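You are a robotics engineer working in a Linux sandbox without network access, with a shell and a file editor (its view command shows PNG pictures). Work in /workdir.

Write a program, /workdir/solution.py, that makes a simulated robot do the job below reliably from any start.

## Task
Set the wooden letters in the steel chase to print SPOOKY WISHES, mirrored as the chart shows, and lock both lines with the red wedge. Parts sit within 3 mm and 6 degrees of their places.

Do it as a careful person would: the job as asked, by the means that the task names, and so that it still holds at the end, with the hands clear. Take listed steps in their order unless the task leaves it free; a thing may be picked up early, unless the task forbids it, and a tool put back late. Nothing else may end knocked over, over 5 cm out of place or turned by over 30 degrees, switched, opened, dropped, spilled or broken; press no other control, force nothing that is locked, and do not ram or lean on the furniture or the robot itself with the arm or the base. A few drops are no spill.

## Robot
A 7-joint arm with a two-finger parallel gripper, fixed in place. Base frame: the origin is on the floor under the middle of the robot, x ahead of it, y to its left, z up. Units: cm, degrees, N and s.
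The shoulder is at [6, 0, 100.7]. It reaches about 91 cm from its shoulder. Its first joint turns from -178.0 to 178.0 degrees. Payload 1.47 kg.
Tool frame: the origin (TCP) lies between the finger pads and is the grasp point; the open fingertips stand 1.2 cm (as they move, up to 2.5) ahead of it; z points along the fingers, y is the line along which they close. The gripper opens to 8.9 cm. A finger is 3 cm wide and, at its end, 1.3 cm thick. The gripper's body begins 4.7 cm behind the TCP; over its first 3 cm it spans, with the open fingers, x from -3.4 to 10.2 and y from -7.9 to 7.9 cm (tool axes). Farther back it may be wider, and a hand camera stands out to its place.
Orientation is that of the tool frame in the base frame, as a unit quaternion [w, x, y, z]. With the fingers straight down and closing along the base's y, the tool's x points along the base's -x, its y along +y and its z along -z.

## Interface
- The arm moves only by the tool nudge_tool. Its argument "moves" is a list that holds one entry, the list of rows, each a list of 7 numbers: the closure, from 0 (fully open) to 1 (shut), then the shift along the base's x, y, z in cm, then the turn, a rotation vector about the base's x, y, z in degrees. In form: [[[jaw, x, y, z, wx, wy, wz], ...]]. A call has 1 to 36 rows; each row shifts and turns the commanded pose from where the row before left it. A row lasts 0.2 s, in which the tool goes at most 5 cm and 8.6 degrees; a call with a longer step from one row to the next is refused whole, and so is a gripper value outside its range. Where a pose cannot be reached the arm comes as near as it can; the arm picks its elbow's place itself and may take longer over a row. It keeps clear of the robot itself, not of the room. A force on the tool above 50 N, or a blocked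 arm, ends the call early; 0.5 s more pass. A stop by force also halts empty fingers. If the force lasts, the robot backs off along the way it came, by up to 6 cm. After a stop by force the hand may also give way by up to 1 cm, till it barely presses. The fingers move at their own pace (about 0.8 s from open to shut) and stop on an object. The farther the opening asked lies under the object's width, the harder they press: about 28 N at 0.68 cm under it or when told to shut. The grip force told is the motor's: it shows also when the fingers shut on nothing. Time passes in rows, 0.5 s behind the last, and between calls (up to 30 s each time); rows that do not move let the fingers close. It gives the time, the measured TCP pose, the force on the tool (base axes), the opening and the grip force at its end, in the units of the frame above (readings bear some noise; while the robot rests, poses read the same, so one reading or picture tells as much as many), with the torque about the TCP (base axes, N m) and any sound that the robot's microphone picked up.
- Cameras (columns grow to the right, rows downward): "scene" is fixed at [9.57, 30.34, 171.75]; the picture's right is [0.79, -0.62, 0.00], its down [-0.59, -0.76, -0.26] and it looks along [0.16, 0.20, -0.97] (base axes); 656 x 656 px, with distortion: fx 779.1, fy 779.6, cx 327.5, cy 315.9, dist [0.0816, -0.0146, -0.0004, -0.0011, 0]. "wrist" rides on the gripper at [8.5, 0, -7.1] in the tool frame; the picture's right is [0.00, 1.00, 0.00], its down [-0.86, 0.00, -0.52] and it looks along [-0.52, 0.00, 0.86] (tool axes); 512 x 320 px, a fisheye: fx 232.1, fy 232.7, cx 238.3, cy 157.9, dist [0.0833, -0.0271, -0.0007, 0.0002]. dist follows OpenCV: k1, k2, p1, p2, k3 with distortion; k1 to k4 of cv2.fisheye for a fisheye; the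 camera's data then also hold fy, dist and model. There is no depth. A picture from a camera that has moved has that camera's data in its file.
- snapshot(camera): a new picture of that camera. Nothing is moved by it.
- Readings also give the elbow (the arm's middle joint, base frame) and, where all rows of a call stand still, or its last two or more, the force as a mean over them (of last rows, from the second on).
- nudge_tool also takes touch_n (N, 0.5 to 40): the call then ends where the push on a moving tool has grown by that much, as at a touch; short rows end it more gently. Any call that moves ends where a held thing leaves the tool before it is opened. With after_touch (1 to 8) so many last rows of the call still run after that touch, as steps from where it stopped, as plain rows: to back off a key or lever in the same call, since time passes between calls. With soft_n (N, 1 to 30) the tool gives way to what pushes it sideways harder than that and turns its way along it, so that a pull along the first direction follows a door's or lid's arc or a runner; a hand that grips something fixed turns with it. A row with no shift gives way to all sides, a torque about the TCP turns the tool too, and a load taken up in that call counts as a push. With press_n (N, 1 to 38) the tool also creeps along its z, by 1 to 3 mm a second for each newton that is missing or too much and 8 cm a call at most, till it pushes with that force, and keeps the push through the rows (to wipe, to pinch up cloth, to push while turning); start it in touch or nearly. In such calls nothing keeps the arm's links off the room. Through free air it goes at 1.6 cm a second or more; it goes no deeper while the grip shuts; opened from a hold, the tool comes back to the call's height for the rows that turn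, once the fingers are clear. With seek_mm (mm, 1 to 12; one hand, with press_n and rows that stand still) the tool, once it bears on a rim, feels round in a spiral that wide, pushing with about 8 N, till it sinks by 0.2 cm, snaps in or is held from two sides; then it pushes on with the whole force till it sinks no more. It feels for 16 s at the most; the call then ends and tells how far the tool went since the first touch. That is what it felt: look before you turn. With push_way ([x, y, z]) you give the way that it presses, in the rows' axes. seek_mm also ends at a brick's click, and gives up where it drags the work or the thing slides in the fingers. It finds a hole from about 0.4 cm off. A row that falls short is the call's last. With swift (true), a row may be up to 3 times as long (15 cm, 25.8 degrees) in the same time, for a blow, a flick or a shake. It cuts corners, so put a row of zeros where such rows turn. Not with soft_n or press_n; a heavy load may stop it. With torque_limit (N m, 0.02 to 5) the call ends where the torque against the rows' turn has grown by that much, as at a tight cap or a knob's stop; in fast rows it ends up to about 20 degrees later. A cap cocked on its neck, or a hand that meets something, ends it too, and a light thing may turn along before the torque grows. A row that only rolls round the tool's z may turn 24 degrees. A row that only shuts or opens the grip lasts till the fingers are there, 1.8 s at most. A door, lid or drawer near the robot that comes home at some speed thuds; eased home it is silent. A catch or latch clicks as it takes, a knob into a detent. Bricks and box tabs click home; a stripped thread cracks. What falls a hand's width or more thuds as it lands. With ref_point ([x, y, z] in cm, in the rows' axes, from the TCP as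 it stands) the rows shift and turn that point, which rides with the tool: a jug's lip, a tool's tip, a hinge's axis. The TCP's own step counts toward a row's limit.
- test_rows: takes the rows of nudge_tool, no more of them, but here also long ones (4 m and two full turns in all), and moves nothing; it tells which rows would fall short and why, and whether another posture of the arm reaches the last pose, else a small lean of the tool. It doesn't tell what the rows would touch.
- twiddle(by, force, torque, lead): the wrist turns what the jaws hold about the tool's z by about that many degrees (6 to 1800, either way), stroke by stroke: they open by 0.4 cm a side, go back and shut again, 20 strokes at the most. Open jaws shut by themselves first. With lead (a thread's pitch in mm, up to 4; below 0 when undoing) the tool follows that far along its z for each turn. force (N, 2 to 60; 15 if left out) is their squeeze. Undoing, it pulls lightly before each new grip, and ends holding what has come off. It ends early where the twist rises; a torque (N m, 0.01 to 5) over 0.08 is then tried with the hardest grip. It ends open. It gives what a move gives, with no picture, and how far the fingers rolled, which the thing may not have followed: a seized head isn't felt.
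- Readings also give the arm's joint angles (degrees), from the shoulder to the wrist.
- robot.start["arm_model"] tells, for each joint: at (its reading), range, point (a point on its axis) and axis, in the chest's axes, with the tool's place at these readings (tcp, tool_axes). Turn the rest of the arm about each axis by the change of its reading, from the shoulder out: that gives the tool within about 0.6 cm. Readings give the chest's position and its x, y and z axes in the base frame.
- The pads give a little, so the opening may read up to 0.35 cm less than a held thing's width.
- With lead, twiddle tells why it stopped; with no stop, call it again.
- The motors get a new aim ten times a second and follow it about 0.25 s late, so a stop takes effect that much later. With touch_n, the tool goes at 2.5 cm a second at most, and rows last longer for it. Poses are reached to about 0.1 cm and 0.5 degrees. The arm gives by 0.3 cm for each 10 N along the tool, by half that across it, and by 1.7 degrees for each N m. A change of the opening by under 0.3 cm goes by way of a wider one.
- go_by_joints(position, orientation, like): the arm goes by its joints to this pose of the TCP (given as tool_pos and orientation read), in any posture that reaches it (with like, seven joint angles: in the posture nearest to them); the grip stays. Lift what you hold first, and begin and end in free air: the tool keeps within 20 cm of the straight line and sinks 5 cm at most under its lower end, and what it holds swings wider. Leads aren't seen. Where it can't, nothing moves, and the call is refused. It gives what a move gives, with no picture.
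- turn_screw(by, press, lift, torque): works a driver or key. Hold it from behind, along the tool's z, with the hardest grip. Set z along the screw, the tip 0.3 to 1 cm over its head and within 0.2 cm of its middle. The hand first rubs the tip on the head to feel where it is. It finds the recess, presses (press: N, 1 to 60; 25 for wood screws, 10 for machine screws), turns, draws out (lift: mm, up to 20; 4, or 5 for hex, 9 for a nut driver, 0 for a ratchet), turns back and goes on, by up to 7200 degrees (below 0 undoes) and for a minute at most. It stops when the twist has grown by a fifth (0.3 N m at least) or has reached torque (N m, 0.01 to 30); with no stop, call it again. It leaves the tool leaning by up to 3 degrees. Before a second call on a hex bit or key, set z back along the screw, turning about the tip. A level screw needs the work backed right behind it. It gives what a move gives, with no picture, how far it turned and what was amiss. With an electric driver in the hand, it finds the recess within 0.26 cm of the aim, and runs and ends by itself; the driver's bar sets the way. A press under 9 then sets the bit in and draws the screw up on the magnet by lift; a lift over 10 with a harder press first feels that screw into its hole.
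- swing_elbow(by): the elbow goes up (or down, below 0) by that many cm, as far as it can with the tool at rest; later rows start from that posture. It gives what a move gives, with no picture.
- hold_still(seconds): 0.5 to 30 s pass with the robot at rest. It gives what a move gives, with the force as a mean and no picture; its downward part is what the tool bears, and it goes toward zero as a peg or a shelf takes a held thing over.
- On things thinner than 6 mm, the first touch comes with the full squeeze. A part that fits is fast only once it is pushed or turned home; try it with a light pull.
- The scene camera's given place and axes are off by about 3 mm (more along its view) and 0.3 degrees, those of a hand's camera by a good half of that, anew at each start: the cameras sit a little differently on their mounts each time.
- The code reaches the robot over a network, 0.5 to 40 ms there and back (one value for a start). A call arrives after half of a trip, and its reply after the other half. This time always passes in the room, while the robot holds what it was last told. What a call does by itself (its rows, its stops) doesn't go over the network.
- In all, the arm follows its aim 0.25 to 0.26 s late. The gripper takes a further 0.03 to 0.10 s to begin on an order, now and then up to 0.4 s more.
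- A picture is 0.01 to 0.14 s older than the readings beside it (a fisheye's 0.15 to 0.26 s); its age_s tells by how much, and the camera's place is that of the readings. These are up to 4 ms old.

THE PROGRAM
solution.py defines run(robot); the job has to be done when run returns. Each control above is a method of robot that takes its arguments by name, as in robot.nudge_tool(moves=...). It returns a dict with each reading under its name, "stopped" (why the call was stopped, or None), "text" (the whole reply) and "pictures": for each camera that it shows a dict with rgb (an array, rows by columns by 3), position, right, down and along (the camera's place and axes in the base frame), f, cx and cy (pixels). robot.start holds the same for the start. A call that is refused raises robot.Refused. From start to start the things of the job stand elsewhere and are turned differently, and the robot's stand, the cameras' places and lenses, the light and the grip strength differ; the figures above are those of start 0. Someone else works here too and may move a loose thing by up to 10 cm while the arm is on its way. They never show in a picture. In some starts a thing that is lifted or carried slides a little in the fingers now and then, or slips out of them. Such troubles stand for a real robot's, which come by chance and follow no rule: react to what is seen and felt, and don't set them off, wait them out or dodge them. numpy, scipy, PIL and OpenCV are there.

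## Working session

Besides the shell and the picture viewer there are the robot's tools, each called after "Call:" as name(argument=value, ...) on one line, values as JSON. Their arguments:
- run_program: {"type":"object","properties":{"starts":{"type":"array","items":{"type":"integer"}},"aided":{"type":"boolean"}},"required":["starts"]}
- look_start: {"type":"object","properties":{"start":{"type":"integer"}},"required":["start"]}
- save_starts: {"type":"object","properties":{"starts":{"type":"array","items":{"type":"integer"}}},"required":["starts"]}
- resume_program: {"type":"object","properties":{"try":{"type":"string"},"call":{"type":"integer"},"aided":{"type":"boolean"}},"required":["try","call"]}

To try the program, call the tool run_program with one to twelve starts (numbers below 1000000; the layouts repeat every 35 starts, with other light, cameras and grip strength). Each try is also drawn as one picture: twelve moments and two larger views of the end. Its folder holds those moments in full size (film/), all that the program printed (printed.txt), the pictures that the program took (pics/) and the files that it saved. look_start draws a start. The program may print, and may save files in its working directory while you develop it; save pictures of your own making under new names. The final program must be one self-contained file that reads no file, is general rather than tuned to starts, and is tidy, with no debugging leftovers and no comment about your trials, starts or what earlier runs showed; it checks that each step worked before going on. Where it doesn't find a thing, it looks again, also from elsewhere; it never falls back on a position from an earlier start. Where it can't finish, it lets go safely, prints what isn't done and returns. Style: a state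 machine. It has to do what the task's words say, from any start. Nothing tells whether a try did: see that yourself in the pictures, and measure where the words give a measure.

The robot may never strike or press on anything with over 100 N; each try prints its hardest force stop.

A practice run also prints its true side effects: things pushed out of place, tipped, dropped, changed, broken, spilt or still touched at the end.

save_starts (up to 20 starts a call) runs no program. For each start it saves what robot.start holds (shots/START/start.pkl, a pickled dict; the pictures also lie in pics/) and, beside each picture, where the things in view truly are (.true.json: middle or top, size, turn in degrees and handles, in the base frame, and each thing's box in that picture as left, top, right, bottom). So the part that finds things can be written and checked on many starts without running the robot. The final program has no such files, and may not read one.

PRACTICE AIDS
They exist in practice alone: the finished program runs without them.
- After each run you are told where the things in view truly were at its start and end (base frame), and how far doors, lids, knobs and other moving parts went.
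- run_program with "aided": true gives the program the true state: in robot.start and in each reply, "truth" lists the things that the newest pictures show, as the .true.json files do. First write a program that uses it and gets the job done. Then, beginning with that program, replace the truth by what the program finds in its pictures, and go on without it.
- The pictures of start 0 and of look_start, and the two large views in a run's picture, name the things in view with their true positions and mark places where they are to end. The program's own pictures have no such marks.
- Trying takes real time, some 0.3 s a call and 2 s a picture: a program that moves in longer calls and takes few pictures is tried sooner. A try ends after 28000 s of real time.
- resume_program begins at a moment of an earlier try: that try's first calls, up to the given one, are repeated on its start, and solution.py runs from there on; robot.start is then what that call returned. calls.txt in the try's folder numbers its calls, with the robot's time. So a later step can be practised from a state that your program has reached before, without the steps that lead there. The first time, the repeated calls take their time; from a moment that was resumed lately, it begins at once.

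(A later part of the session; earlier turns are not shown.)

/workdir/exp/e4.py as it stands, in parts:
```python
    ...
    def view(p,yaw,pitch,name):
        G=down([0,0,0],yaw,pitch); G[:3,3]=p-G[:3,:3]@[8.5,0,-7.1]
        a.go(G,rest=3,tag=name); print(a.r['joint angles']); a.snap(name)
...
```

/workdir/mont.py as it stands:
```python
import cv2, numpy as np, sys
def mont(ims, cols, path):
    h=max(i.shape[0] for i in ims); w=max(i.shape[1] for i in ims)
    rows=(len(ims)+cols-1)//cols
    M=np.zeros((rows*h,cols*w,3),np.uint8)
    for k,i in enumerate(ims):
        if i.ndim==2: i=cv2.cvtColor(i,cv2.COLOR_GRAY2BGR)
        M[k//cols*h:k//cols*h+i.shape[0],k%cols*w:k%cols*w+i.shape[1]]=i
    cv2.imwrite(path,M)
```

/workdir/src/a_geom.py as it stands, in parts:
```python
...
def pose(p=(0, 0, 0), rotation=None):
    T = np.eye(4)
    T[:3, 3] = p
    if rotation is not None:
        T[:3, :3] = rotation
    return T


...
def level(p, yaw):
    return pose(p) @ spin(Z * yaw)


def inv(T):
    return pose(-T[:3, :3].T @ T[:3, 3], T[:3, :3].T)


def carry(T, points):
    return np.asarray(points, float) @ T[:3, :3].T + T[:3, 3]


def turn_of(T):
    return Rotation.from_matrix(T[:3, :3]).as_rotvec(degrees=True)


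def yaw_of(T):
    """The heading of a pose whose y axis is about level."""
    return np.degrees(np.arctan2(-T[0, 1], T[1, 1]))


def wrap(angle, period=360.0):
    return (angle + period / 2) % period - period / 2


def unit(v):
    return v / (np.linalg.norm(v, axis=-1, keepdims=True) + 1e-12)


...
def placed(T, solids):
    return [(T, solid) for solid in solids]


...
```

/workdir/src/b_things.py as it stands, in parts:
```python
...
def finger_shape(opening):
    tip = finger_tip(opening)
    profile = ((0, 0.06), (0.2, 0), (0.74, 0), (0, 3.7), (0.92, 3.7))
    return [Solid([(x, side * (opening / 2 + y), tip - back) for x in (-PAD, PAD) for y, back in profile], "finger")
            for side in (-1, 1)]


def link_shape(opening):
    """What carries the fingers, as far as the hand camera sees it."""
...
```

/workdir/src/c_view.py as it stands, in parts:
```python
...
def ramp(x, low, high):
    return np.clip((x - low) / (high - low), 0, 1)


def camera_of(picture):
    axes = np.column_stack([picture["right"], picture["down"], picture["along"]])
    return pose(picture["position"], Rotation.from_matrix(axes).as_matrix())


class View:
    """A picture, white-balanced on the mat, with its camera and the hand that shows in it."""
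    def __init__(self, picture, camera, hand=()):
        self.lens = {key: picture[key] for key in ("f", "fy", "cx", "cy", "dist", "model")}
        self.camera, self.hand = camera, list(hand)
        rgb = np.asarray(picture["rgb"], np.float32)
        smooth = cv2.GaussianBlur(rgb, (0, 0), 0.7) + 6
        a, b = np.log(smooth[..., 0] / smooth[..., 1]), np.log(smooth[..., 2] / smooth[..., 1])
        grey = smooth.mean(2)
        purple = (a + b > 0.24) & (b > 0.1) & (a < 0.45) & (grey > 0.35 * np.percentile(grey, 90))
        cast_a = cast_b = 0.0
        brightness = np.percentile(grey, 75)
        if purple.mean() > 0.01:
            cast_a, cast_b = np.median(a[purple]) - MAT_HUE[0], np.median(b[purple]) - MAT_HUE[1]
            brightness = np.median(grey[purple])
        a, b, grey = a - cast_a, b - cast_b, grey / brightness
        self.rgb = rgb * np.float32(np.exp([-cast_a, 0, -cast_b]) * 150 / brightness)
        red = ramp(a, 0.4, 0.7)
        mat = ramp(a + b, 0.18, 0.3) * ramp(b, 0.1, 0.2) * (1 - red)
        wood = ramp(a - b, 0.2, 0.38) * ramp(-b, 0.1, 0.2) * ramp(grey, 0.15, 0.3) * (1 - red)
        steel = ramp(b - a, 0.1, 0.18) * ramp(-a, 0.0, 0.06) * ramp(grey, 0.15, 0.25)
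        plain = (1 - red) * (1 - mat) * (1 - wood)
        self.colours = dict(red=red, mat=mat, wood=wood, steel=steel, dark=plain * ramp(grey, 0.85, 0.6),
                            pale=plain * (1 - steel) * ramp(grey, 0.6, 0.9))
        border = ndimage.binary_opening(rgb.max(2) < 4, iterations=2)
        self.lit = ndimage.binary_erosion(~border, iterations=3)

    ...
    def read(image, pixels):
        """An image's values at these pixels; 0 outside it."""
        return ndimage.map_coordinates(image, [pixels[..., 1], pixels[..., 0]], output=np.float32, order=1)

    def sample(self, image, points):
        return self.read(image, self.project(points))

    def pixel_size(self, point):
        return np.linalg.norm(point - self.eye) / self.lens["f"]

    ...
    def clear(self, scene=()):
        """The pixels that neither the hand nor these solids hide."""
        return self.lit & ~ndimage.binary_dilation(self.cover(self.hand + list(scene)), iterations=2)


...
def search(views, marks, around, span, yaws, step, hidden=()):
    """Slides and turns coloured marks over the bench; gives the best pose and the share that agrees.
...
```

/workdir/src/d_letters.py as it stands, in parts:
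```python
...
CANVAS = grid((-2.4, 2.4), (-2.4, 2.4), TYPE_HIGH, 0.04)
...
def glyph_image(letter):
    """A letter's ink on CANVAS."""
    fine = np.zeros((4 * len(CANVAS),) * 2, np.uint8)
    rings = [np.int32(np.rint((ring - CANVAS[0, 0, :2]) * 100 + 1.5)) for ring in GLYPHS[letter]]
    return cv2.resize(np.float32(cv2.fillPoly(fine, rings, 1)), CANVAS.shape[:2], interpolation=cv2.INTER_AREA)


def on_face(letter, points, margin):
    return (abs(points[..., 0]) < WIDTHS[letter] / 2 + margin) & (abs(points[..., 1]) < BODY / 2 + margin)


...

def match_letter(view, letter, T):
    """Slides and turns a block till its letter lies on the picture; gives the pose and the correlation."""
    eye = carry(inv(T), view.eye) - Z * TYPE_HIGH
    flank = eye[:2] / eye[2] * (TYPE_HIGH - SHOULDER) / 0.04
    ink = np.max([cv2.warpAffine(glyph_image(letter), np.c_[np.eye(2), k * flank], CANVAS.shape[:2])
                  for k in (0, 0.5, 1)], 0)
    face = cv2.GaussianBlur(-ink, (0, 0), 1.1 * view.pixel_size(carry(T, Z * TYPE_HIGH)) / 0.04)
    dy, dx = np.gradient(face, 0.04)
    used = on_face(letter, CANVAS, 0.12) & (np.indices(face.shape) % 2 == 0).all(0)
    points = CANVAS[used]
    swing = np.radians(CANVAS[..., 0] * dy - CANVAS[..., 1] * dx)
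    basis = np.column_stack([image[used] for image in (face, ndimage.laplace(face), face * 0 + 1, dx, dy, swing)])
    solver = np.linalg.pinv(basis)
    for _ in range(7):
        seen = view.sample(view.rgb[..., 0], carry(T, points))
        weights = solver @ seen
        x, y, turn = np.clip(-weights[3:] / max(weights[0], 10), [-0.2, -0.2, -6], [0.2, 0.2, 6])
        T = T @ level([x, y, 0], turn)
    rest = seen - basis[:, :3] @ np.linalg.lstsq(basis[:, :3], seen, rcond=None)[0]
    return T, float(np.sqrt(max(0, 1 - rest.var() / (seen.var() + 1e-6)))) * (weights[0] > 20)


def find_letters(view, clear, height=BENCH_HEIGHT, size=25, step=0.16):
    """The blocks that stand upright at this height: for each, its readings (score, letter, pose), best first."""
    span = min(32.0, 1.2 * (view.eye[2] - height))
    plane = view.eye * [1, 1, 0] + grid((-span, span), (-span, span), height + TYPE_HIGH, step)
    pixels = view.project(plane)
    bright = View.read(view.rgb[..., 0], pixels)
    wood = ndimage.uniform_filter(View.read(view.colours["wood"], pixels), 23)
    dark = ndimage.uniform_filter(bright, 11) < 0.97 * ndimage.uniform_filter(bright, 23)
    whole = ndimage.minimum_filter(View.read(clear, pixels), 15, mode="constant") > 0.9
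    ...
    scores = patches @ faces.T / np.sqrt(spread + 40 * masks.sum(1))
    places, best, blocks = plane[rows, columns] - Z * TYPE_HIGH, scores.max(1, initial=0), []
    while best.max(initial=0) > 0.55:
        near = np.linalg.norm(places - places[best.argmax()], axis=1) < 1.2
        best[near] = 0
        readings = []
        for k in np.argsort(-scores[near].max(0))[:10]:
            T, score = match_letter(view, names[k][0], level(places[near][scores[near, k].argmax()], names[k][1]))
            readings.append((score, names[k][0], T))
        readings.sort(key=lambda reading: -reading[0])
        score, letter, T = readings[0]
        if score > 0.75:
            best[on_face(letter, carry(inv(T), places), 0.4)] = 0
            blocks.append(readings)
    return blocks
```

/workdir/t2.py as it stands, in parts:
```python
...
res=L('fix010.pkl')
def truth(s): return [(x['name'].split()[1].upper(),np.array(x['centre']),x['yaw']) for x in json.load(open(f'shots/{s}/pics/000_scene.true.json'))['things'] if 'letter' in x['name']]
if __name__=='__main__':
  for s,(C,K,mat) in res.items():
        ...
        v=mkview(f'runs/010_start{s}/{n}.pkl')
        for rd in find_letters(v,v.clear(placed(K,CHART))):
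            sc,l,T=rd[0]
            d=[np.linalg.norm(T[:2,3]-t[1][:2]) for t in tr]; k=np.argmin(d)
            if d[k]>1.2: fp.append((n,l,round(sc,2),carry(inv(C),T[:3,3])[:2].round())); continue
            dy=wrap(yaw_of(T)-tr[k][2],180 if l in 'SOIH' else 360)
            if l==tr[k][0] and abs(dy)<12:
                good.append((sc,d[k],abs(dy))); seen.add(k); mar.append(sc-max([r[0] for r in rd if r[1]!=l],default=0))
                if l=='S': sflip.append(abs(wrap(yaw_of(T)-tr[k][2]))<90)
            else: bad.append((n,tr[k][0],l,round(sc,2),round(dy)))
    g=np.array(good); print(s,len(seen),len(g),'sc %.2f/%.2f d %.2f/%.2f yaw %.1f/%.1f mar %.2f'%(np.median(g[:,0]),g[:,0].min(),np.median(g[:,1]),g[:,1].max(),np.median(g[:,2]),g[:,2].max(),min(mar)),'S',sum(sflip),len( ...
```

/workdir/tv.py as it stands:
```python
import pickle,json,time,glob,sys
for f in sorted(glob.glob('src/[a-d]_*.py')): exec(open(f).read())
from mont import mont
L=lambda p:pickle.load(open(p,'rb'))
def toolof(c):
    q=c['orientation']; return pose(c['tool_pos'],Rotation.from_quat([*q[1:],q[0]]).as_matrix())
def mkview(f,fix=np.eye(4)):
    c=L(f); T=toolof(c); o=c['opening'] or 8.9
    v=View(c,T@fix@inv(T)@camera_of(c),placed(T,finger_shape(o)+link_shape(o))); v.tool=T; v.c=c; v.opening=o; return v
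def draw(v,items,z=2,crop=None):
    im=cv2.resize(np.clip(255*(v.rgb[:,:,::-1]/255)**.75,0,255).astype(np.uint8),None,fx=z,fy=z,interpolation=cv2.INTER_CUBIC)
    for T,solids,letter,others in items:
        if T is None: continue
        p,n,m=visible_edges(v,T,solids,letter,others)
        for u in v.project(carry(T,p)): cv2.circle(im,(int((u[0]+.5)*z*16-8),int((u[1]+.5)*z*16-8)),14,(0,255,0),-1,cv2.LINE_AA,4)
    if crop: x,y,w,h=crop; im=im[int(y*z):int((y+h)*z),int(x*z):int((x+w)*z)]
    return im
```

View /workdir/v/a.png

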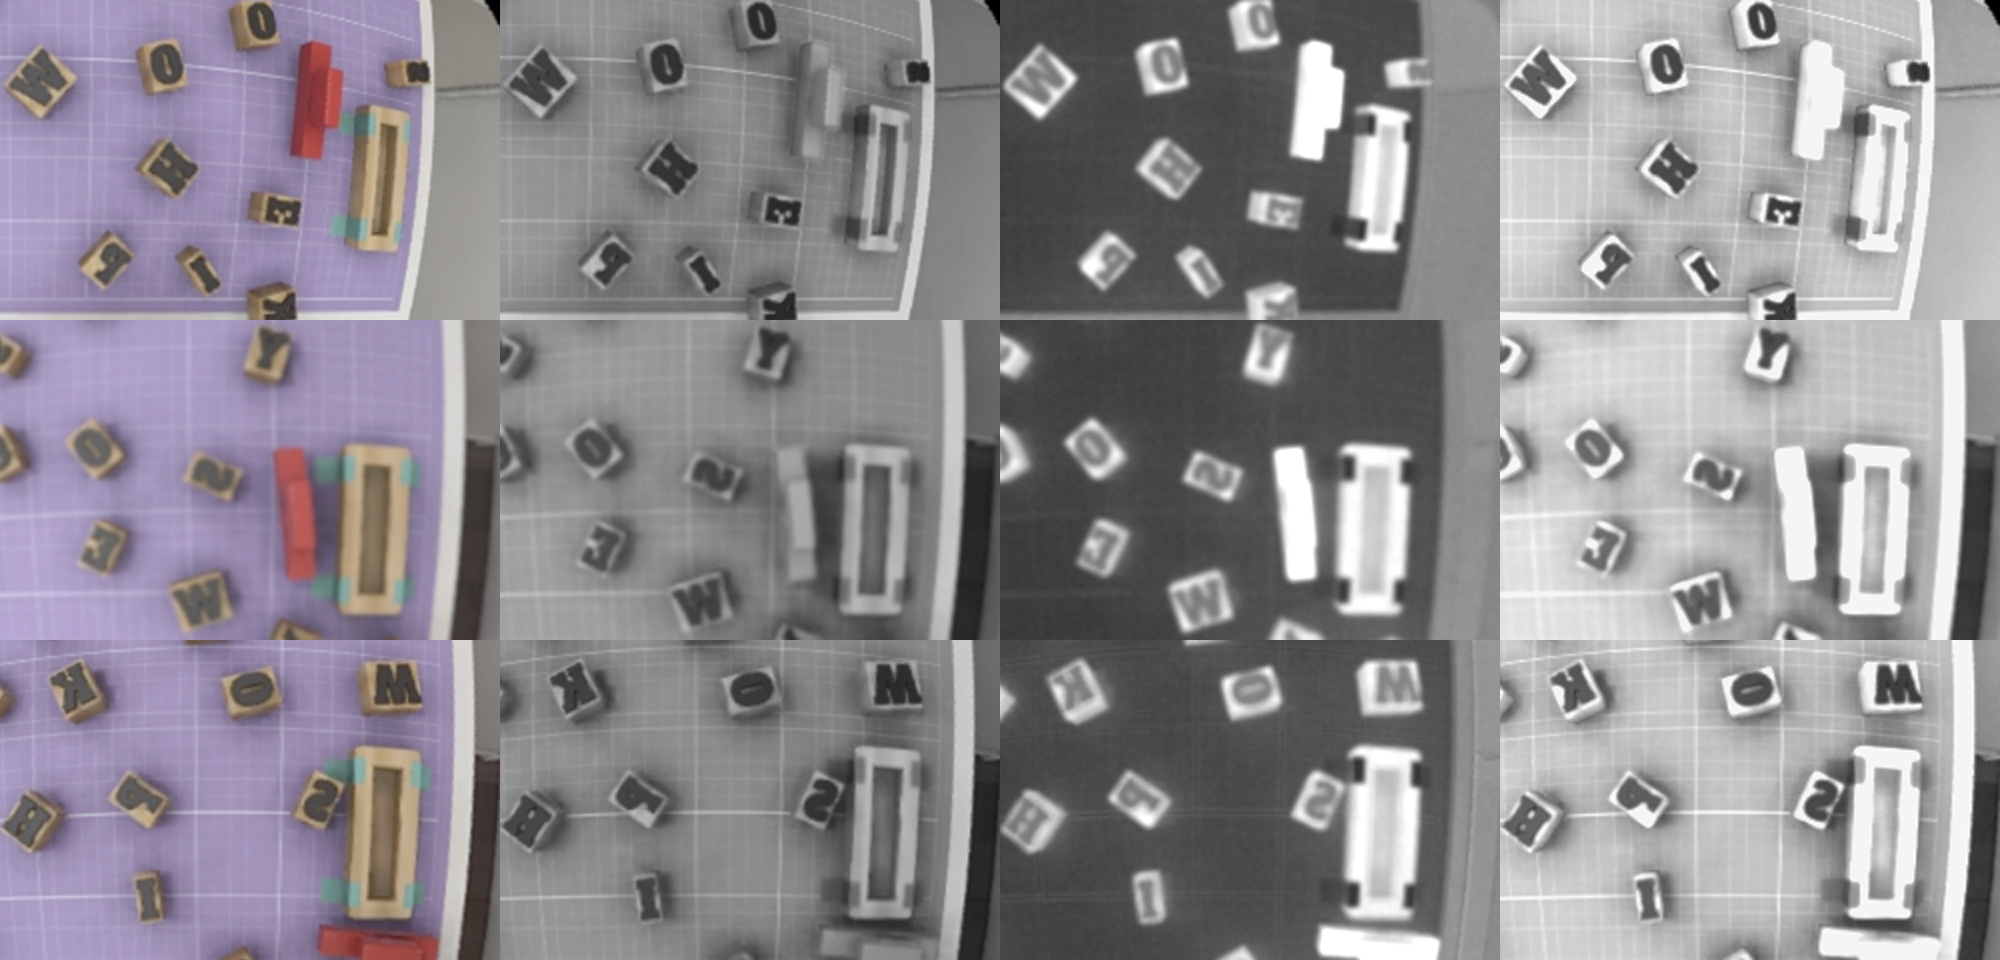

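```bash
cd /workdir && python - <<'E'
s=open('src/c_view.py').read()
s=s.replace('''        plain = (1 - red) * (1 - mat) * (1 - wood)
        self.colours = dict(red=red, mat=mat, wood=wood, steel=steel, dark=plain * ramp(grey, 0.85, 0.6),
                            pale=plain * (1 - steel) * ramp(grey, 0.6, 0.9))
''','''        pale = (1 - red) * (1 - mat) * (1 - wood) * (1 - steel) * ramp(grey, 0.6, 0.9)
        self.colours = dict(red=red, mat=mat, wood=wood, steel=steel, pale=pale)
        R, G, B = np.moveaxis(self.rgb, 2, 0)
        self.bare = np.minimum(R + 1.2 * np.maximum(R - B - 10, 0) + 3 * np.maximum(G - R - 8, 0), 190)  # only ink is dark
''')
open('src/c_view.py','w').write(s)
s=open('src/d_letters.py').read()
s=s.replace('view.rgb[..., 0]','view.bare').replace('weights[0] > 20','weights[0] > 45')
open('src/d_letters.py','w').write(s)
s=open('t2.py').read()
s=s.replace("v.clear(placed(K,CHART))","v.clear(placed(K,CHART) if K is not None else ())").replace("'bad',bad,'fp',fp,","'bad',len(bad),max([b[3] for b in bad],default=0),'fp',len(fp),sorted([float(f[2]) for f in fp])[-3:],")
open('t2.py','w').write(s)
E
python t2.py
```

```text
1 12 54 sc 0.90/0.80 d 0.26/0.60 yaw 0.7/6.8 mar 0.03 S 14 14 bad 0 0 fp 29 [0.88, 0.89, 0.9] 9.5
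3 12 47 sc 0.91/0.84 d 0.19/0.31 yaw 0.8/8.3 mar 0.03 S 9 11 bad 1 0.86 fp 35 [0.88, 0.88, 0.89] 9.5
4 12 54 sc 0.90/0.75 d 0.38/0.60 yaw 1.2/9.0 mar 0.04 S 12 13 bad 0 0 fp 35 [0.84, 0.84, 0.87] 9.7
5 12 52 sc 0.90/0.84 d 0.20/0.56 yaw 1.3/7.9 mar 0.02 S 10 11 bad 1 0.81 fp 37 [0.87, 0.87, 0.87] 9.1
15 12 45 sc 0.88/0.76 d 0.16/0.34 yaw 1.0/9.9 mar 0.01 S 8 8 bad 5 0.93 fp 53 [0.88, 0.88, 0.88] 7.4
19 12 51 sc 0.90/0.79 d 0.23/0.41 yaw 1.2/10.6 mar 0.01 S 11 12 bad 4 0.92 fp 24 [0.86, 0.87, 0.87] 8.5
20 12 50 sc 0.90/0.78 d 0.21/0.37 yaw 1.2/11.4 mar 0.01 S 12 12 bad 1 0.9 fp 33 [0.86, 0.87, 0.87] 8.0
22 11 44 sc 0.91/0.82 d 0.23/0.44 yaw 1.2/9.5 mar 0.00 S 8 8 bad 8 0.91 fp 22 [0.8, 0.82, 0.84] 6.2
25 12 41 sc 0.87/0.77 d 0.30/0.46 yaw 1.6/11.8 mar 0.01 S 8 11 bad 10 0.93 fp 56 [0.89, 0.91, 0.93] 6.8
26 12 54 sc 0.91/0.76 d 0.49/0.96 yaw 0.9/11.9 mar 0.02 S 11 12 bad 1 0.91 fp 41 [0.84, 0.85, 0.87] 7.5
29 12 50 sc 0.91/0.78 d 0.26/0.78 yaw 1.5/11.8 mar 0.01 S 11 12 bad 3 0.82 fp 60 [0.89, 0.89, 0.9] 7.1
32 12 49 sc 0.91/0.79 d 0.31/0.63 yaw 1.3/8.7 mar 0.03 S 13 13 bad 0 0 fp 30 [0.87, 0.88, 0.92] 7.7
```

```bash
cd /workdir && python - <<'E'
s=open('src/c_view.py').read()
a=s.index("        R, G, B = np.moveaxis"); b=s.index("        border =")
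s=s[:a]+s[b:]
open('src/c_view.py','w').write(s)
s=open('src/d_letters.py').read()
s=s.replace('view.bare','view.rgb[..., 0]')
a=s.index("def match_letter"); b=s.index("def find_letters")
s=s[:a]+'''def match_letter(view, letter, T):
    """Slides and turns a block till its letter lies on the picture; gives the pose and the correlation."""
    eye = carry(inv(T), view.eye) - Z * TYPE_HIGH
    slant = eye[:2] / eye[2] / 0.04
    sweep = lambda image, depths: np.max([cv2.warpAffine(image, np.c_[np.eye(2), depth * slant], image.shape)
                                          for depth in depths], 0)
    ink = sweep(glyph_image(letter), np.linspace(0, TYPE_HIGH - SHOULDER, 3))
    body = sweep(np.float32(on_face(letter, CANVAS, 0)), np.linspace(TYPE_HIGH - SHOULDER, 1.2, 5))
    blur = 1.1 * view.pixel_size(carry(T, Z * TYPE_HIGH)) / 0.04
    ink, outside = (cv2.GaussianBlur(image, (0, 0), blur) for image in (ink, 1 - np.maximum(ink, body)))
    dy, dx = np.gradient(ink, 0.04)
    used = on_face(letter, CANVAS, 0.15) & (np.indices(ink.shape) % 2 == 0).all(0)
    swing = np.radians(CANVAS[..., 0] * dy - CANVAS[..., 1] * dx)
    layers = (ink, 1 - ink - outside, outside, ndimage.laplace(ink), dx, dy, swing)
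    basis = np.column_stack([layer[used] for layer in layers])
    solver = np.linalg.pinv(basis)
    for _ in range(7):
        weights = solver @ view.sample(view.rgb[..., 0], carry(T, CANVAS[used]))
        x, y, turn = np.clip(weights[4:] / max(weights[1] - weights[0], 10), [-0.2, -0.2, -6], [0.2, 0.2, 6])
        T = T @ level([x, y, 0], turn)
    R, G, B = (view.sample(view.rgb[..., c], carry(T, CANVAS[used])) for c in range(3))
    seen = np.c_[R, R - B, R - G]
    weights = np.linalg.lstsq(basis[:, :4], seen, rcond=None)[0]
    agree = np.sqrt(max(0, 1 - (seen - basis[:, :4] @ weights).var(0).sum() / (seen.var(0).sum() + 1e-6)))
    DBG.append(weights[:3].ravel())
    return T, float(agree)


'''+s[b:]
s=s.replace("readings.append((score, names[k][0], T))","readings.append((score, names[k][0], T, DBG[-1]))").replace("score, letter, T = readings[0]","score, letter, T, _ = readings[0]")
s+='DBG=[]\n'
open('src/d_letters.py','w').write(s)
s=open('t2.py').read()
s=s.replace("sc,l,T=rd[0]","sc,l,T,w=rd[0]").replace("if d[k]>1.2: fp","if d[k]>1.2: FP.append([sc,*w]); fp").replace("good.append((sc","TP.append([sc,*w]); good.append((sc").replace("if __name__","FP=[];TP=[]\nif __name__")
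s+='''  np.set_printoptions(suppress=True,linewidth=150)
  pickle.dump((TP,FP),open('tp.pkl','wb'))
  for A in (TP,FP): print(np.percentile(A,[0,1,10,50,90,99,100],axis=0).round(2))
'''
open('t2.py','w').write(s)
E
python t2.py
```

```text
1 12 54 sc 0.95/0.76 d 0.31/0.65 yaw 0.7/5.6 mar 0.02 S 14 14 bad 0 0 fp 35 [0.87, 0.87, 0.87] 11.2
3 12 47 sc 0.95/0.83 d 0.18/0.36 yaw 0.6/8.5 mar 0.04 S 11 11 bad 2 0.85 fp 30 [0.87, 0.87, 0.89] 10.8
4 12 55 sc 0.94/0.85 d 0.38/0.64 yaw 1.1/3.8 mar 0.05 S 13 14 bad 0 0 fp 24 [0.85, 0.87, 0.9] 10.7
5 12 53 sc 0.95/0.88 d 0.14/0.42 yaw 0.7/6.6 mar 0.04 S 11 11 bad 2 0.84 fp 25 [0.87, 0.88, 0.88] 11.6
15 12 52 sc 0.96/0.86 d 0.17/0.34 yaw 0.9/8.5 mar 0.02 S 12 13 bad 1 0.95 fp 34 [0.87, 0.9, 0.91] 12.1
19 12 54 sc 0.96/0.82 d 0.17/0.32 yaw 0.5/11.6 mar 0.03 S 11 14 bad 1 0.9 fp 26 [0.85, 0.87, 0.88] 10.2
20 12 53 sc 0.94/0.84 d 0.25/0.45 yaw 0.9/11.2 mar 0.05 S 12 13 bad 0 0 fp 31 [0.86, 0.87, 0.9] 14.3
22 12 52 sc 0.94/0.83 d 0.26/0.57 yaw 0.9/4.3 mar 0.06 S 13 14 bad 4 0.86 fp 24 [0.81, 0.82, 0.83] 12.5
25 12 52 sc 0.95/0.82 d 0.34/0.84 yaw 1.1/9.8 mar 0.01 S 11 13 bad 1 0.82 fp 35 [0.89, 0.9, 0.93] 13.5
26 12 54 sc 0.94/0.85 d 0.53/0.90 yaw 1.1/11.1 mar 0.06 S 12 12 bad 0 0 fp 32 [0.86, 0.87, 0.9] 12.7
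29 12 54 sc 0.96/0.83 d 0.19/0.64 yaw 1.2/9.4 mar 0.02 S 15 15 bad 0 0 fp 30 [0.87, 0.89, 0.9] 15.5
32 12 52 sc 0.94/0.83 d 0.33/0.55 yaw 0.7/8.3 mar 0.03 S 13 13 bad 0 0 fp 18 [0.81, 0.81, 0.82] 15.7
[[  0.76  29.9   -4.59  -2.9  106.12  40.39  20.13  52.79 -37.82 -14.05]
 [  0.83  32.81  -2.41  -0.67 114.61  45.79  22.28  67.54 -36.16  -2.72]
 [  0.89  40.    -0.17   0.74 132.46  52.23  24.07  93.86 -32.13   4.06]
 [  0.95  50.71   3.26   2.27 151.96  59.93  26.54 123.05 -24.92  13.47]
 [  0.97  70.17   6.97   4.01 169.04  67.2   29.53 145.45  -1.93  15.06]
 [  0.98  81.36  11.08   5.65 176.26  73.4   34.23 199.26  25.84  16.09]
 [  0.99  86.77  14.08   7.65 178.33  79.43  38.57 222.65  39.15  27.31]]
[[  0.75  25.61 -55.31 -51.4   46.24 -75.3  -18.24  81.99 -38.84 -10.64]
 [  0.75  39.23 -52.74 -44.9   68.21 -57.41 -10.19  99.71 -33.3   -2.67]
 [  0.76  55.85 -44.51 -32.76  98.2  -44.59   7.67 111.45 -21.39   6.28]
 [  0.8   84.    34.04  15.77 130.72  45.56  19.26 151.39  33.49  21.15]
 [  0.86 115.43  49.83  22.18 173.67  60.38  27.02 188.4   63.48  25.53]
 [  0.9  137.3   80.86  76.31 186.38  86.7   82.58 202.87  89.76  86.1 ]
 [  0.93 139.21  84.34  80.8  189.78 107.36 101.2  213.6   94.58  94.25]]
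```

```bash
cd /workdir && python - <<'E'
s=open('src/d_letters.py').read()
s=s.replace('''    DBG.append(weights[:3].ravel())
    return T, float(agree)
''','''    black, wood = weights[:2]
    inked = -12 < black[1] < 21 and -8 < black[2] < 12 and 28 < wood[1] < 105 and wood[0] > black[0] + 35
    return T, float(agree * inked)
''').replace(", T, DBG[-1]))",", T))").replace("score, letter, T, _ =","score, letter, T =").replace("DBG=[]\n","")
open('src/d_letters.py','w').write(s)
s=open('t2.py').read()
s=s.replace("sc,l,T,w=rd[0]","sc,l,T=rd[0]; w=[np.degrees(np.arccos(unit(v.eye-T[:3,3])[2])),np.linalg.norm(v.eye-T[:3,3])]").replace("else: bad.append(","else: print('  bad',n,tr[k][0],l,np.round([sc,dy,*w],2)); bad.append(")
open('t2.py','w').write(s)
E
python t2.py
```

```text
1 12 54 sc 0.95/0.76 d 0.31/0.65 yaw 0.7/5.6 mar 0.02 S 14 14 bad 0 0 fp 0 [] 17.2
  bad s0 O O [ 0.85 17.64 24.3  37.24]
  bad s1 I P [  0.77 177.    28.62  38.85]
3 12 47 sc 0.95/0.83 d 0.18/0.36 yaw 0.6/8.5 mar 0.04 S 11 11 bad 2 0.85 fp 0 [] 13.4
4 12 55 sc 0.94/0.85 d 0.38/0.64 yaw 1.1/3.8 mar 0.05 S 13 14 bad 0 0 fp 0 [] 11.9
  bad s2 S Y [ 0.84  5.63 46.96 49.47]
  bad t1 O O [ 0.8  12.41 16.5  29.83]
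5 12 53 sc 0.95/0.88 d 0.14/0.42 yaw 0.7/6.6 mar 0.04 S 11 11 bad 2 0.84 fp 0 [] 13.6
  bad t0 O O [ 0.95 12.91 50.58 45.06]
15 12 52 sc 0.96/0.86 d 0.17/0.34 yaw 0.9/8.5 mar 0.02 S 12 13 bad 1 0.95 fp 0 [] 15.7
  bad s1 O O [  0.9  -18.01  39.75  44.08]
19 12 54 sc 0.96/0.82 d 0.17/0.32 yaw 0.5/11.6 mar 0.03 S 11 14 bad 1 0.9 fp 0 [] 13.3
20 12 53 sc 0.94/0.84 d 0.25/0.45 yaw 0.9/11.2 mar 0.05 S 12 13 bad 0 0 fp 0 [] 16.5
  bad s0 I P [ 0.75 -1.01 34.01 40.85]
  bad s0 O O [  0.86 -24.03  46.48  49.17]
  bad s2 H I [ 0.8   3.87 31.47 39.76]
  bad t2 O O [ 0.82 81.71 52.41 46.82]
22 12 52 sc 0.94/0.83 d 0.26/0.57 yaw 0.9/4.3 mar 0.06 S 13 14 bad 4 0.86 fp 0 [] 13.3
  bad t2 O O [ 0.82 12.47 25.06 31.17]
25 12 52 sc 0.95/0.82 d 0.34/0.84 yaw 1.1/9.8 mar 0.01 S 11 13 bad 1 0.82 fp 0 [] 16.3
26 12 54 sc 0.94/0.85 d 0.53/0.90 yaw 1.1/11.1 mar 0.06 S 12 12 bad 0 0 fp 0 [] 16.5
29 12 54 sc 0.96/0.83 d 0.19/0.64 yaw 1.2/9.4 mar 0.02 S 15 15 bad 0 0 fp 0 [] 14.2
32 12 52 sc 0.94/0.83 d 0.33/0.55 yaw 0.7/8.3 mar 0.03 S 13 13 bad 0 0 fp 1 [0.75] 15.7
[[ 0.76  4.49 28.4 ]
 [ 0.83  7.82 28.75]
 [ 0.89 14.57 30.33]
 [ 0.95 26.8  36.34]
 [ 0.97 43.75 43.25]
 [ 0.98 51.53 48.11]
 [ 0.99 53.49 49.43]]
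[[ 0.75 18.67 30.25]
 [ 0.75 18.67 30.25]
 [ 0.75 18.67 30.25]
 [ 0.75 18.67 30.25]
 [ 0.75 18.67 30.25]
 [ 0.75 18.67 30.25]
 [ 0.75 18.67 30.25]]
```

```bash
cd /workdir && cat > t3.py <<'E'
from tv import *
np.set_printoptions(suppress=True,precision=2,linewidth=150)
def ff(v):
    T,share=fit([v],v.tool,finger_shape(v.opening),(.3,.3,.3,.15,.15,.15),others=(),axes=v.tool,reaches=(7,5,3,2))
    return inv(T)@v.tool,share,T
ims=[]
for n in ['pre0','pre1','pre2','pre3','pre4','pre8','out0','out3','hov0','hov3','wpre','end0','end1','end2']:
    v=mkview(f'runs/008_start0/{n}.pkl'); v.hand=placed(v.tool,link_shape(v.opening))
    F,share,T=ff(v); print(n,v.opening,F[:3,3],turn_of(F),round(share,2),v.tool[:3,3])
    if n in('pre0','out3','hov3','end1'): ims.append(draw(v,[(T,finger_shape(v.opening),None,())],2,(90,100,300,200)))
for s in (1,4,25,26):
  for n in ('s0','t1','t2'):
    v=mkview(f'runs/010_start{s}/{n}.pkl'); v.hand=placed(v.tool,link_shape(v.opening))
    F,share,T=ff(v); print(s,n,v.opening,F[:3,3],turn_of(F),round(share,2))
    if n=='t1' and s in (25,26): ims.append(draw(v,[(T,finger_shape(v.opening),None,())],2,(90,100,300,200)))
mont(ims,3,'v/a.png')
E
python t3.py
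```

```text
pre0 3.95 [-0.13  0.4   0.11] [-0.08 -0.    0.06] 0.91 [32.25 42.5  80.96]
pre1 3.99 [0.13 0.33 0.13] [0.01 0.   0.  ] 0.77 [39.4  51.92 81.47]
pre2 4.01 [ 0.05  0.22 -0.07] [-0.02  0.    0.04] 0.8 [37.7  64.49 81.3 ]
pre3 4.03 [-0.02  0.29 -0.12] [ 0.01 -0.   -0.03] 0.72 [37.56 41.   81.3 ]
pre4 4.0 [-0.08  0.14 -0.05] [-0.01 -0.    0.01] 0.92 [35.88 56.06 81.44]
pre8 4.0 [0.12 0.25 0.11] [-0.01  0.01 -0.02] 0.78 [22.16 57.57 81.36]
out0 3.48 [-0.07  0.17  0.12] [-0.03  0.   -0.  ] 0.88 [21.31 64.42 84.35]
out3 3.46 [-0.17  0.17  0.12] [-0.06 -0.    0.05] 0.87 [17.26 68.52 84.19]
hov0 2.77 [ 0.17  0.11 -0.29] [-0.01 -0.    0.02] 0.56 [20.77 64.9  81.72]
hov3 2.81 [ 0.23 -0.01 -0.29] [-0.01 -0.    0.03] 0.57 [16.62 69.02 81.96]
wpre 3.0 [-0.06  0.12 -0.12] [-0.03 -0.01  0.02] 0.89 [44.25 48.22 82.78]
end0 8.88 [-0.08  0.28 -0.12] [ 0.03 -0.02 -0.05] 0.85 [12.94 69.74 82.89]
end1 8.88 [ 0.08  0.23 -0.08] [-0.04 -0.02  0.03] 0.86 [15.68 66.74 86.94]
end2 8.88 [ 0.01  0.27 -0.11] [-0.05 -0.03  0.02] 0.93 [18.59 63.96 82.91]
1 s0 8.88 [ 0.09  0.13 -0.23] [-0.01 -0.03 -0.  ] 0.95
1 t1 8.88 [ 0.12  0.18 -0.3 ] [-0.05 -0.03  0.03] 0.87
1 t2 8.88 [ 0.13  0.12 -0.22] [-0.04 -0.03  0.03] 0.89
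4 s0 8.85 [-0.27 -0.12 -0.35] [-0.06 -0.01 -0.01] 0.84
4 t1 8.85 [-0.39  0.02 -0.23] [ 0.06 -0.02 -0.06] 0.71
4 t2 8.85 [-0.31 -0.17 -0.27] [ 0.07 -0.01 -0.1 ] 0.7
25 s0 8.87 [0.23 0.23 0.04] [-0.08 -0.02  0.09] 0.75
25 t1 8.87 [ 0.56  0.23 -0.37] [ 0.03  0.01 -0.01] 0.44
25 t2 8.87 [ 0.23  0.26 -0.07] [-0.04 -0.03  0.06] 0.62
26 s0 8.88 [ 0.08  0.31 -0.31] [ 0.07 -0.04 -0.09] 0.88
26 t1 8.88 [-0.08  0.18 -0.29] [-0.04 -0.02  0.02] 0.83
26 t2 8.88 [-0.13  0.29 -0.29] [-0.04 -0.02  0.03] 0.68
```

View /workdir/v/a.png

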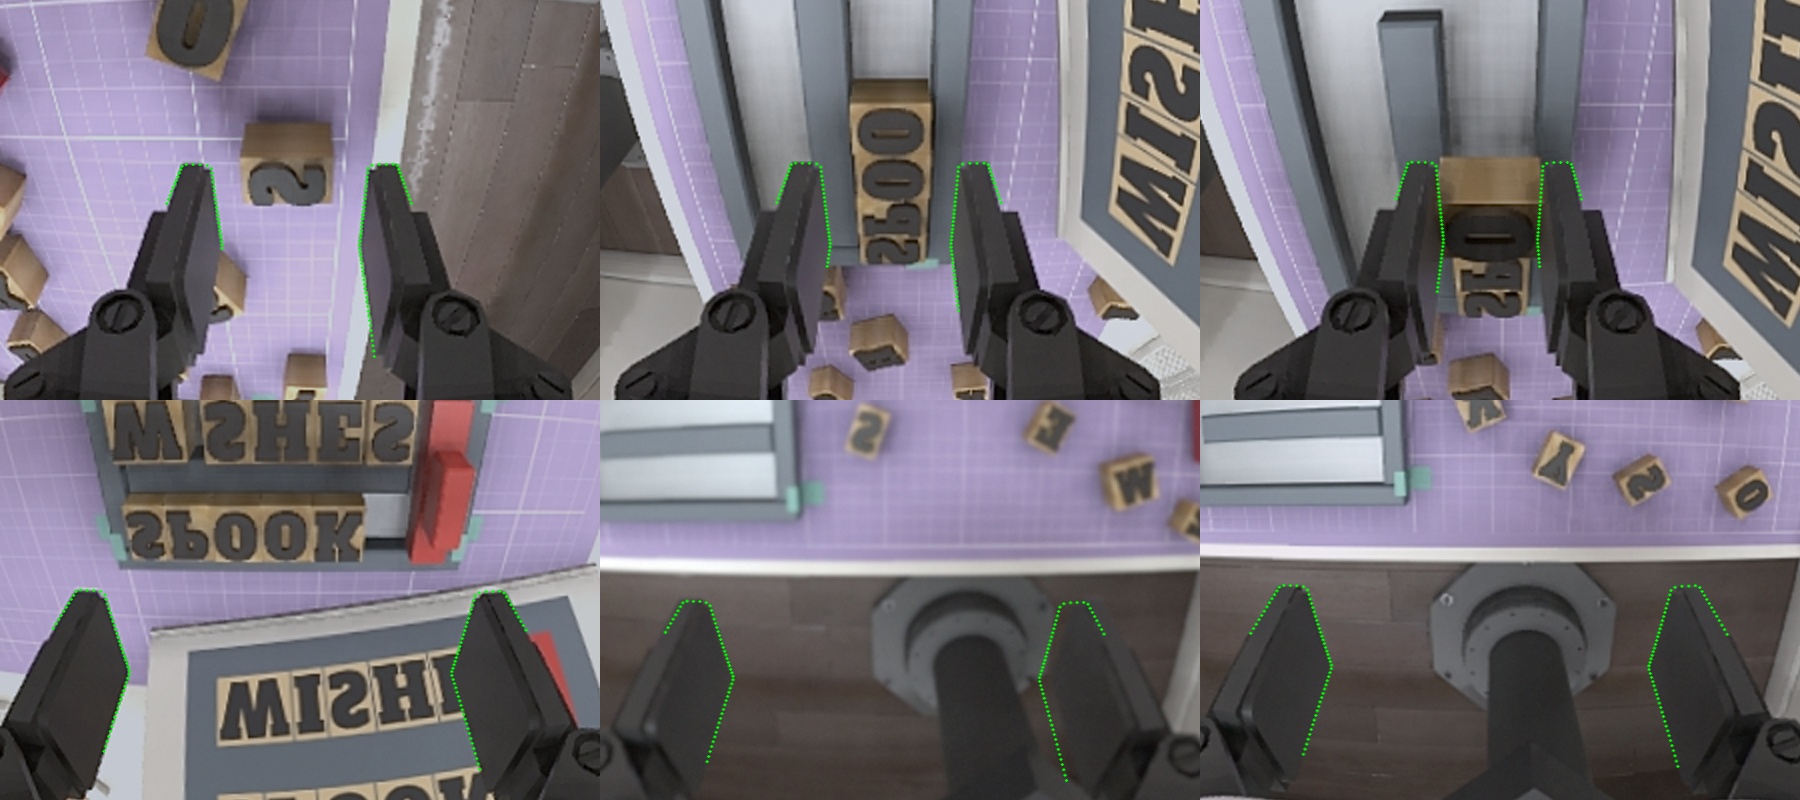

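```bash
cd /workdir && cat > t3.py <<'E'
from tv import *
np.set_printoptions(suppress=True,precision=3,linewidth=150)
M=[]
for s in range(35):
    st=L(f'shots/{s}/start.pkl'); m=inv(toolof(st))@camera_of(st['pictures']['wrist']); M.append([*m[:3,3],*turn_of(m)])
M=np.array(M); print(M.mean(0),M.std(0)); print(M[:4])
M=[]
for f in sorted(glob.glob('runs/008_start0/*.pkl')):
    c=L(f)
    if c['model']=='fisheye': m=inv(toolof(c))@camera_of(c); M.append([*m[:3,3],*turn_of(m)])
M=np.array(M); print(M.mean(0),M.std(0)); print(M[:4])
print(st['pictures']['wrist'].keys(), st['pictures']['wrist']['position'], st['tool_pos'], st['orientation'], st['pictures']['wrist']['right'])
E
python t3.py
```

```text
[  8.5     0.029  -7.062 -24.423 -24.386  87.577] [0.094 0.126 0.072 0.084 0.074 0.073]
[[  8.52    0.11   -7.1   -24.4   -24.344  87.623]
 [  8.6    -0.09   -7.05  -24.497 -24.451  87.465]
 [  8.48    0.12   -7.23  -24.435 -24.366  87.557]
 [  8.37   -0.2    -7.01  -24.446 -24.319  87.53 ]]
[  8.459  -0.011  -7.041 -24.413 -24.394  87.586] [0.094 0.101 0.073 0.101 0.085 0.073]
[[  8.54   -0.083  -6.908 -24.427 -24.308  87.628]
 [  8.39   -0.047  -6.943 -24.417 -24.435  87.421]
 [  8.442  -0.047  -6.933 -24.178 -24.413  87.54 ]
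 [  8.452   0.067  -7.051 -24.309 -24.346  87.748]]
dict_keys(['position', 'right', 'down', 'along', 'f', 'cx', 'cy', 'fy', 'dist', 'model', 'age_s', 'rgb']) [ 29.33  33.13 108.15] [37.98, 33.23, 101.08] [0.0, 0.0, 1.0, 0.0] [0.001 1.    0.001]
```

```bash
cd /workdir && cat >> tv.py <<'E'
NOM=pose([8.48,0,-7.05],np.column_stack([Y,[-np.cos(np.radians(31.1)),0,-np.sin(np.radians(31.1))],[-np.sin(np.radians(31.1)),0,np.cos(np.radians(31.1))]]))
def mkview(f,fix=np.eye(4)):
    c=L(f); T=toolof(c); o=c['opening'] or 8.9
    T[:3,3]=(T[:3,3]+(camera_of(c)@inv(NOM))[:3,3])/2
    v=View(c,T@fix@NOM,placed(T,finger_shape(o)+link_shape(o))); v.tool=T; v.c=c; v.opening=o; return v
np.set_printoptions(suppress=True,precision=2,linewidth=150)
def ff(v):
    h=v.hand; v.hand=placed(v.tool,link_shape(v.opening))
    T,share=fit([v],v.tool,finger_shape(v.opening),(.3,.3,.3,0,0,0),others=(),axes=v.tool,reaches=(7,5,3,2)); v.hand=h
    return inv(T)@v.tool,share
E
cat > t3.py <<'E'
from t2 import *
print(turn_of(NOM))
for n in ['pre0','pre1','pre2','pre3','pre4','pre8','out0','out3','wpre','end0','end1','end2']:
    v=mkview(f'runs/008_start0/{n}.pkl'); F,share=ff(v); print(n,v.opening,F[:3,3],round(share,2),end=' | ')
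print()
fx={}
for s in res:
  names=('s0','s1','s2','t0','t1','t2')
  vs=[mkview(f'runs/010_start{s}/{n}.pkl') for n in names]; r=[ff(v) for v in vs]
  A=np.array([x[0][:3,3] for x in r]); F=pose(np.median(A,0)); fx[s]=F
  tr=truth(s); E=[]
  for fix in (np.eye(4),F):
    e=[]
    for n in names[3:]:
      v=mkview(f'runs/010_start{s}/{n}.pkl',fix)
      for l,p,yaw in tr:
        T=level([*p[:2],75],yaw)
        if v.sample(v.clear(),carry(T,[[0,0,2.3]]))[0]<.9 or unit(v.eye-p)[2]<.8: continue
        T2,sc=match_letter(v,l,T)
        if sc>.9: e.append((T2[:3,3]-T[:3,3])@v.tool[:3,:3])
    E.append(np.array(e))
  C,share=fit([mkview(f'runs/010_start{s}/{n}.pkl',F) for n in names],res[s][0],CHASE,(1,1,.5,0,0,5))
  print(s,F[:3,3],A.std(0),round(np.mean([x[1] for x in r]),2),'err',E[0].mean(0)[:2],E[1].mean(0)[:2],E[1].std(0)[:2],'chase z',res[s][0][2,3].round(2),C[2,3].round(2))
pickle.dump(fx,open('mount010.pkl','wb'))
E
python t3.py
```

```text
[-24.37 -24.37  87.58]
pre0 3.95 [-0.03  0.2   0.06] 0.94 | pre1 3.99 [-0.01  0.21  0.02] 0.8 | pre2 4.01 [ 0.02  0.2  -0.02] 0.8 | pre3 4.03 [ 0.05  0.21 -0.06] 0.74 | pre4 4.0 [-0.    0.2   0.01] 0.93 | pre8 4.0 [ 0.   0.2 -0. ] 0.76 | out0 3.48 [-0.04  0.2   0.05] 0.88 | out3 3.46 [-0.07  0.2   0.09] 0.88 | wpre 3.0 [ 0.02  0.2  -0.01] 0.91 | end0 8.88 [-0.02  0.2   0.02] 0.88 | end1 8.88 [-0.02  0.21  0.01] 0.86 | end2 8.88 [-0.02  0.2   0.02] 0.92 | 
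1 [ 0.04  0.16 -0.26] [0. 0. 0.] 0.92 err [ 0.05 -0.28] [ 0.02 -0.03] [0.04 0.05] chase z 75.02 75.11
3 [-0.1   0.02  0.06] [0.01 0.   0.  ] 0.7 err [ 0.18 -0.02] [ 0.11 -0.02] [0.03 0.04] chase z 75.16 75.07
4 [-0.18 -0.1  -0.16] [0. 0. 0.] 0.77 err [0.29 0.01] [ 0.09 -0.07] [0.1  0.06] chase z 74.98 74.96
5 [-0.03 -0.02  0.11] [0.14 0.07 0.14] 0.69 err [0.11 0.03] [ 0.1  -0.01] [0.04 0.06] chase z 75.27 75.09
15 [-0.01 -0.06 -0.02] [0.01 0.   0.01] 0.8 err [ 0.1  -0.09] [ 0.08 -0.14] [0.05 0.05] chase z 75.27 75.22
19 [-0.02 -0.22  0.07] [0.01 0.   0.  ] 0.7 err [-0.    0.25] [-0.    0.02] [0.06 0.06] chase z 75.25 75.08
20 [ 0.21 -0.04 -0.18] [0.01 0.   0.01] 0.75 err [-0.16 -0.04] [-0.01 -0.  ] [0.05 0.06] chase z 74.85 75.14
22 [-0.03  0.06 -0.28] [0.01 0.   0.  ] 0.75 err [ 0.17 -0.2 ] [ 0.04 -0.04] [0.03 0.03] chase z 74.79 75.12
25 [ 0.26  0.17 -0.  ] [0.   0.   0.01] 0.65 err [-0.23 -0.29] [ 0.01 -0.1 ] [0.05 0.09] chase z 75.15 75.05
26 [ 0.02  0.22 -0.23] [0. 0. 0.] 0.84 err [ 0.14 -0.44] [ 0.09 -0.18] [0.02 0.04] chase z 74.98 75.11
29 [-0.08  0.    0.2 ] [0.01 0.   0.01] 0.71 err [ 0.06 -0.02] [ 0.03 -0.05] [0.07 0.07] chase z 75.26 75.02
32 [-0.16  0.08  0.05] [0. 0. 0.] 0.87 err [ 0.26 -0.17] [ 0.12 -0.11] [0.06 0.04] chase z 75.28 75.17
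```

```bash
cd /workdir && cat > t3.py <<'E'
from t2 import *
fx=L('mount010.pkl'); ims=[]
for s,(C,K,mat) in res.items():
    views=[mkview(f'runs/010_start{s}/{n}.pkl',fx[s]) for n in ('s0','s1','s2')]
    C=fit(views,C,CHASE,ON_BENCH)[0]; C[2,3]=75
    T, score = search(views, CHART_MARKS, C @ pose(Y * 12), 22, range(-60, 61, 4), 0.5)
    T2, share = fit(views, T, CHART, ON_BENCH, reaches=(8, 5, 3, 2))
    rel=lambda T:(carry(inv(C),T[:3,3]).round(2),round(float(wrap(yaw_of(T)-yaw_of(C))),1))
    print(s,round(score,2),round(share,2),*rel(T),*rel(T2))
    if s in (32,25,29): ims+=[draw(v,[(T2,CHART,None,())],1) for v in views]
mont(ims,3,'v/a.png')
E
python t3.py
```

```text
1 0.77 0.62 [-10.5  10.5  -0. ] 4.0 [-10.39  10.66   0.  ] 5.8
3 0.86 0.79 [-6. 15.  0.] 8.0 [-5.59 14.78  0.  ] 8.3
4 0.83 0.89 [-0.5 15.5  0. ] -4.0 [-1.16 15.72 -0.  ] -5.4
5 0.81 0.77 [-10.5  10.    0. ] 0.0 [-10.56   9.93   0.  ] 0.8
15 0.75 0.73 [-8. 10.  0.] 0.0 [-7.48  9.66  0.  ] -0.1
19 0.79 0.7 [-4.5 11.   0. ] 4.0 [-4.52 10.97  0.  ] 2.4
20 0.88 0.72 [-12.  11.   0.] 20.0 [-12.1   10.83   0.  ] 19.8
22 0.85 0.71 [-13.    9.5   0. ] 24.0 [-12.73   9.73   0.  ] 24.7
25 0.67 0.83 [-6.5 12.   0. ] -12.0 [-5.88 11.82  0.  ] -10.8
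26 0.89 0.87 [-4.5 15.5  0. ] 4.0 [-4.74 15.68  0.  ] 4.1
29 0.88 0.76 [-2. 13.  0.] 4.0 [-2.26 13.02  0.  ] 4.7
32 0.52 0.81 [-0.5 14.  -0. ] -24.0 [-0.7  14.12  0.  ] -25.9
```

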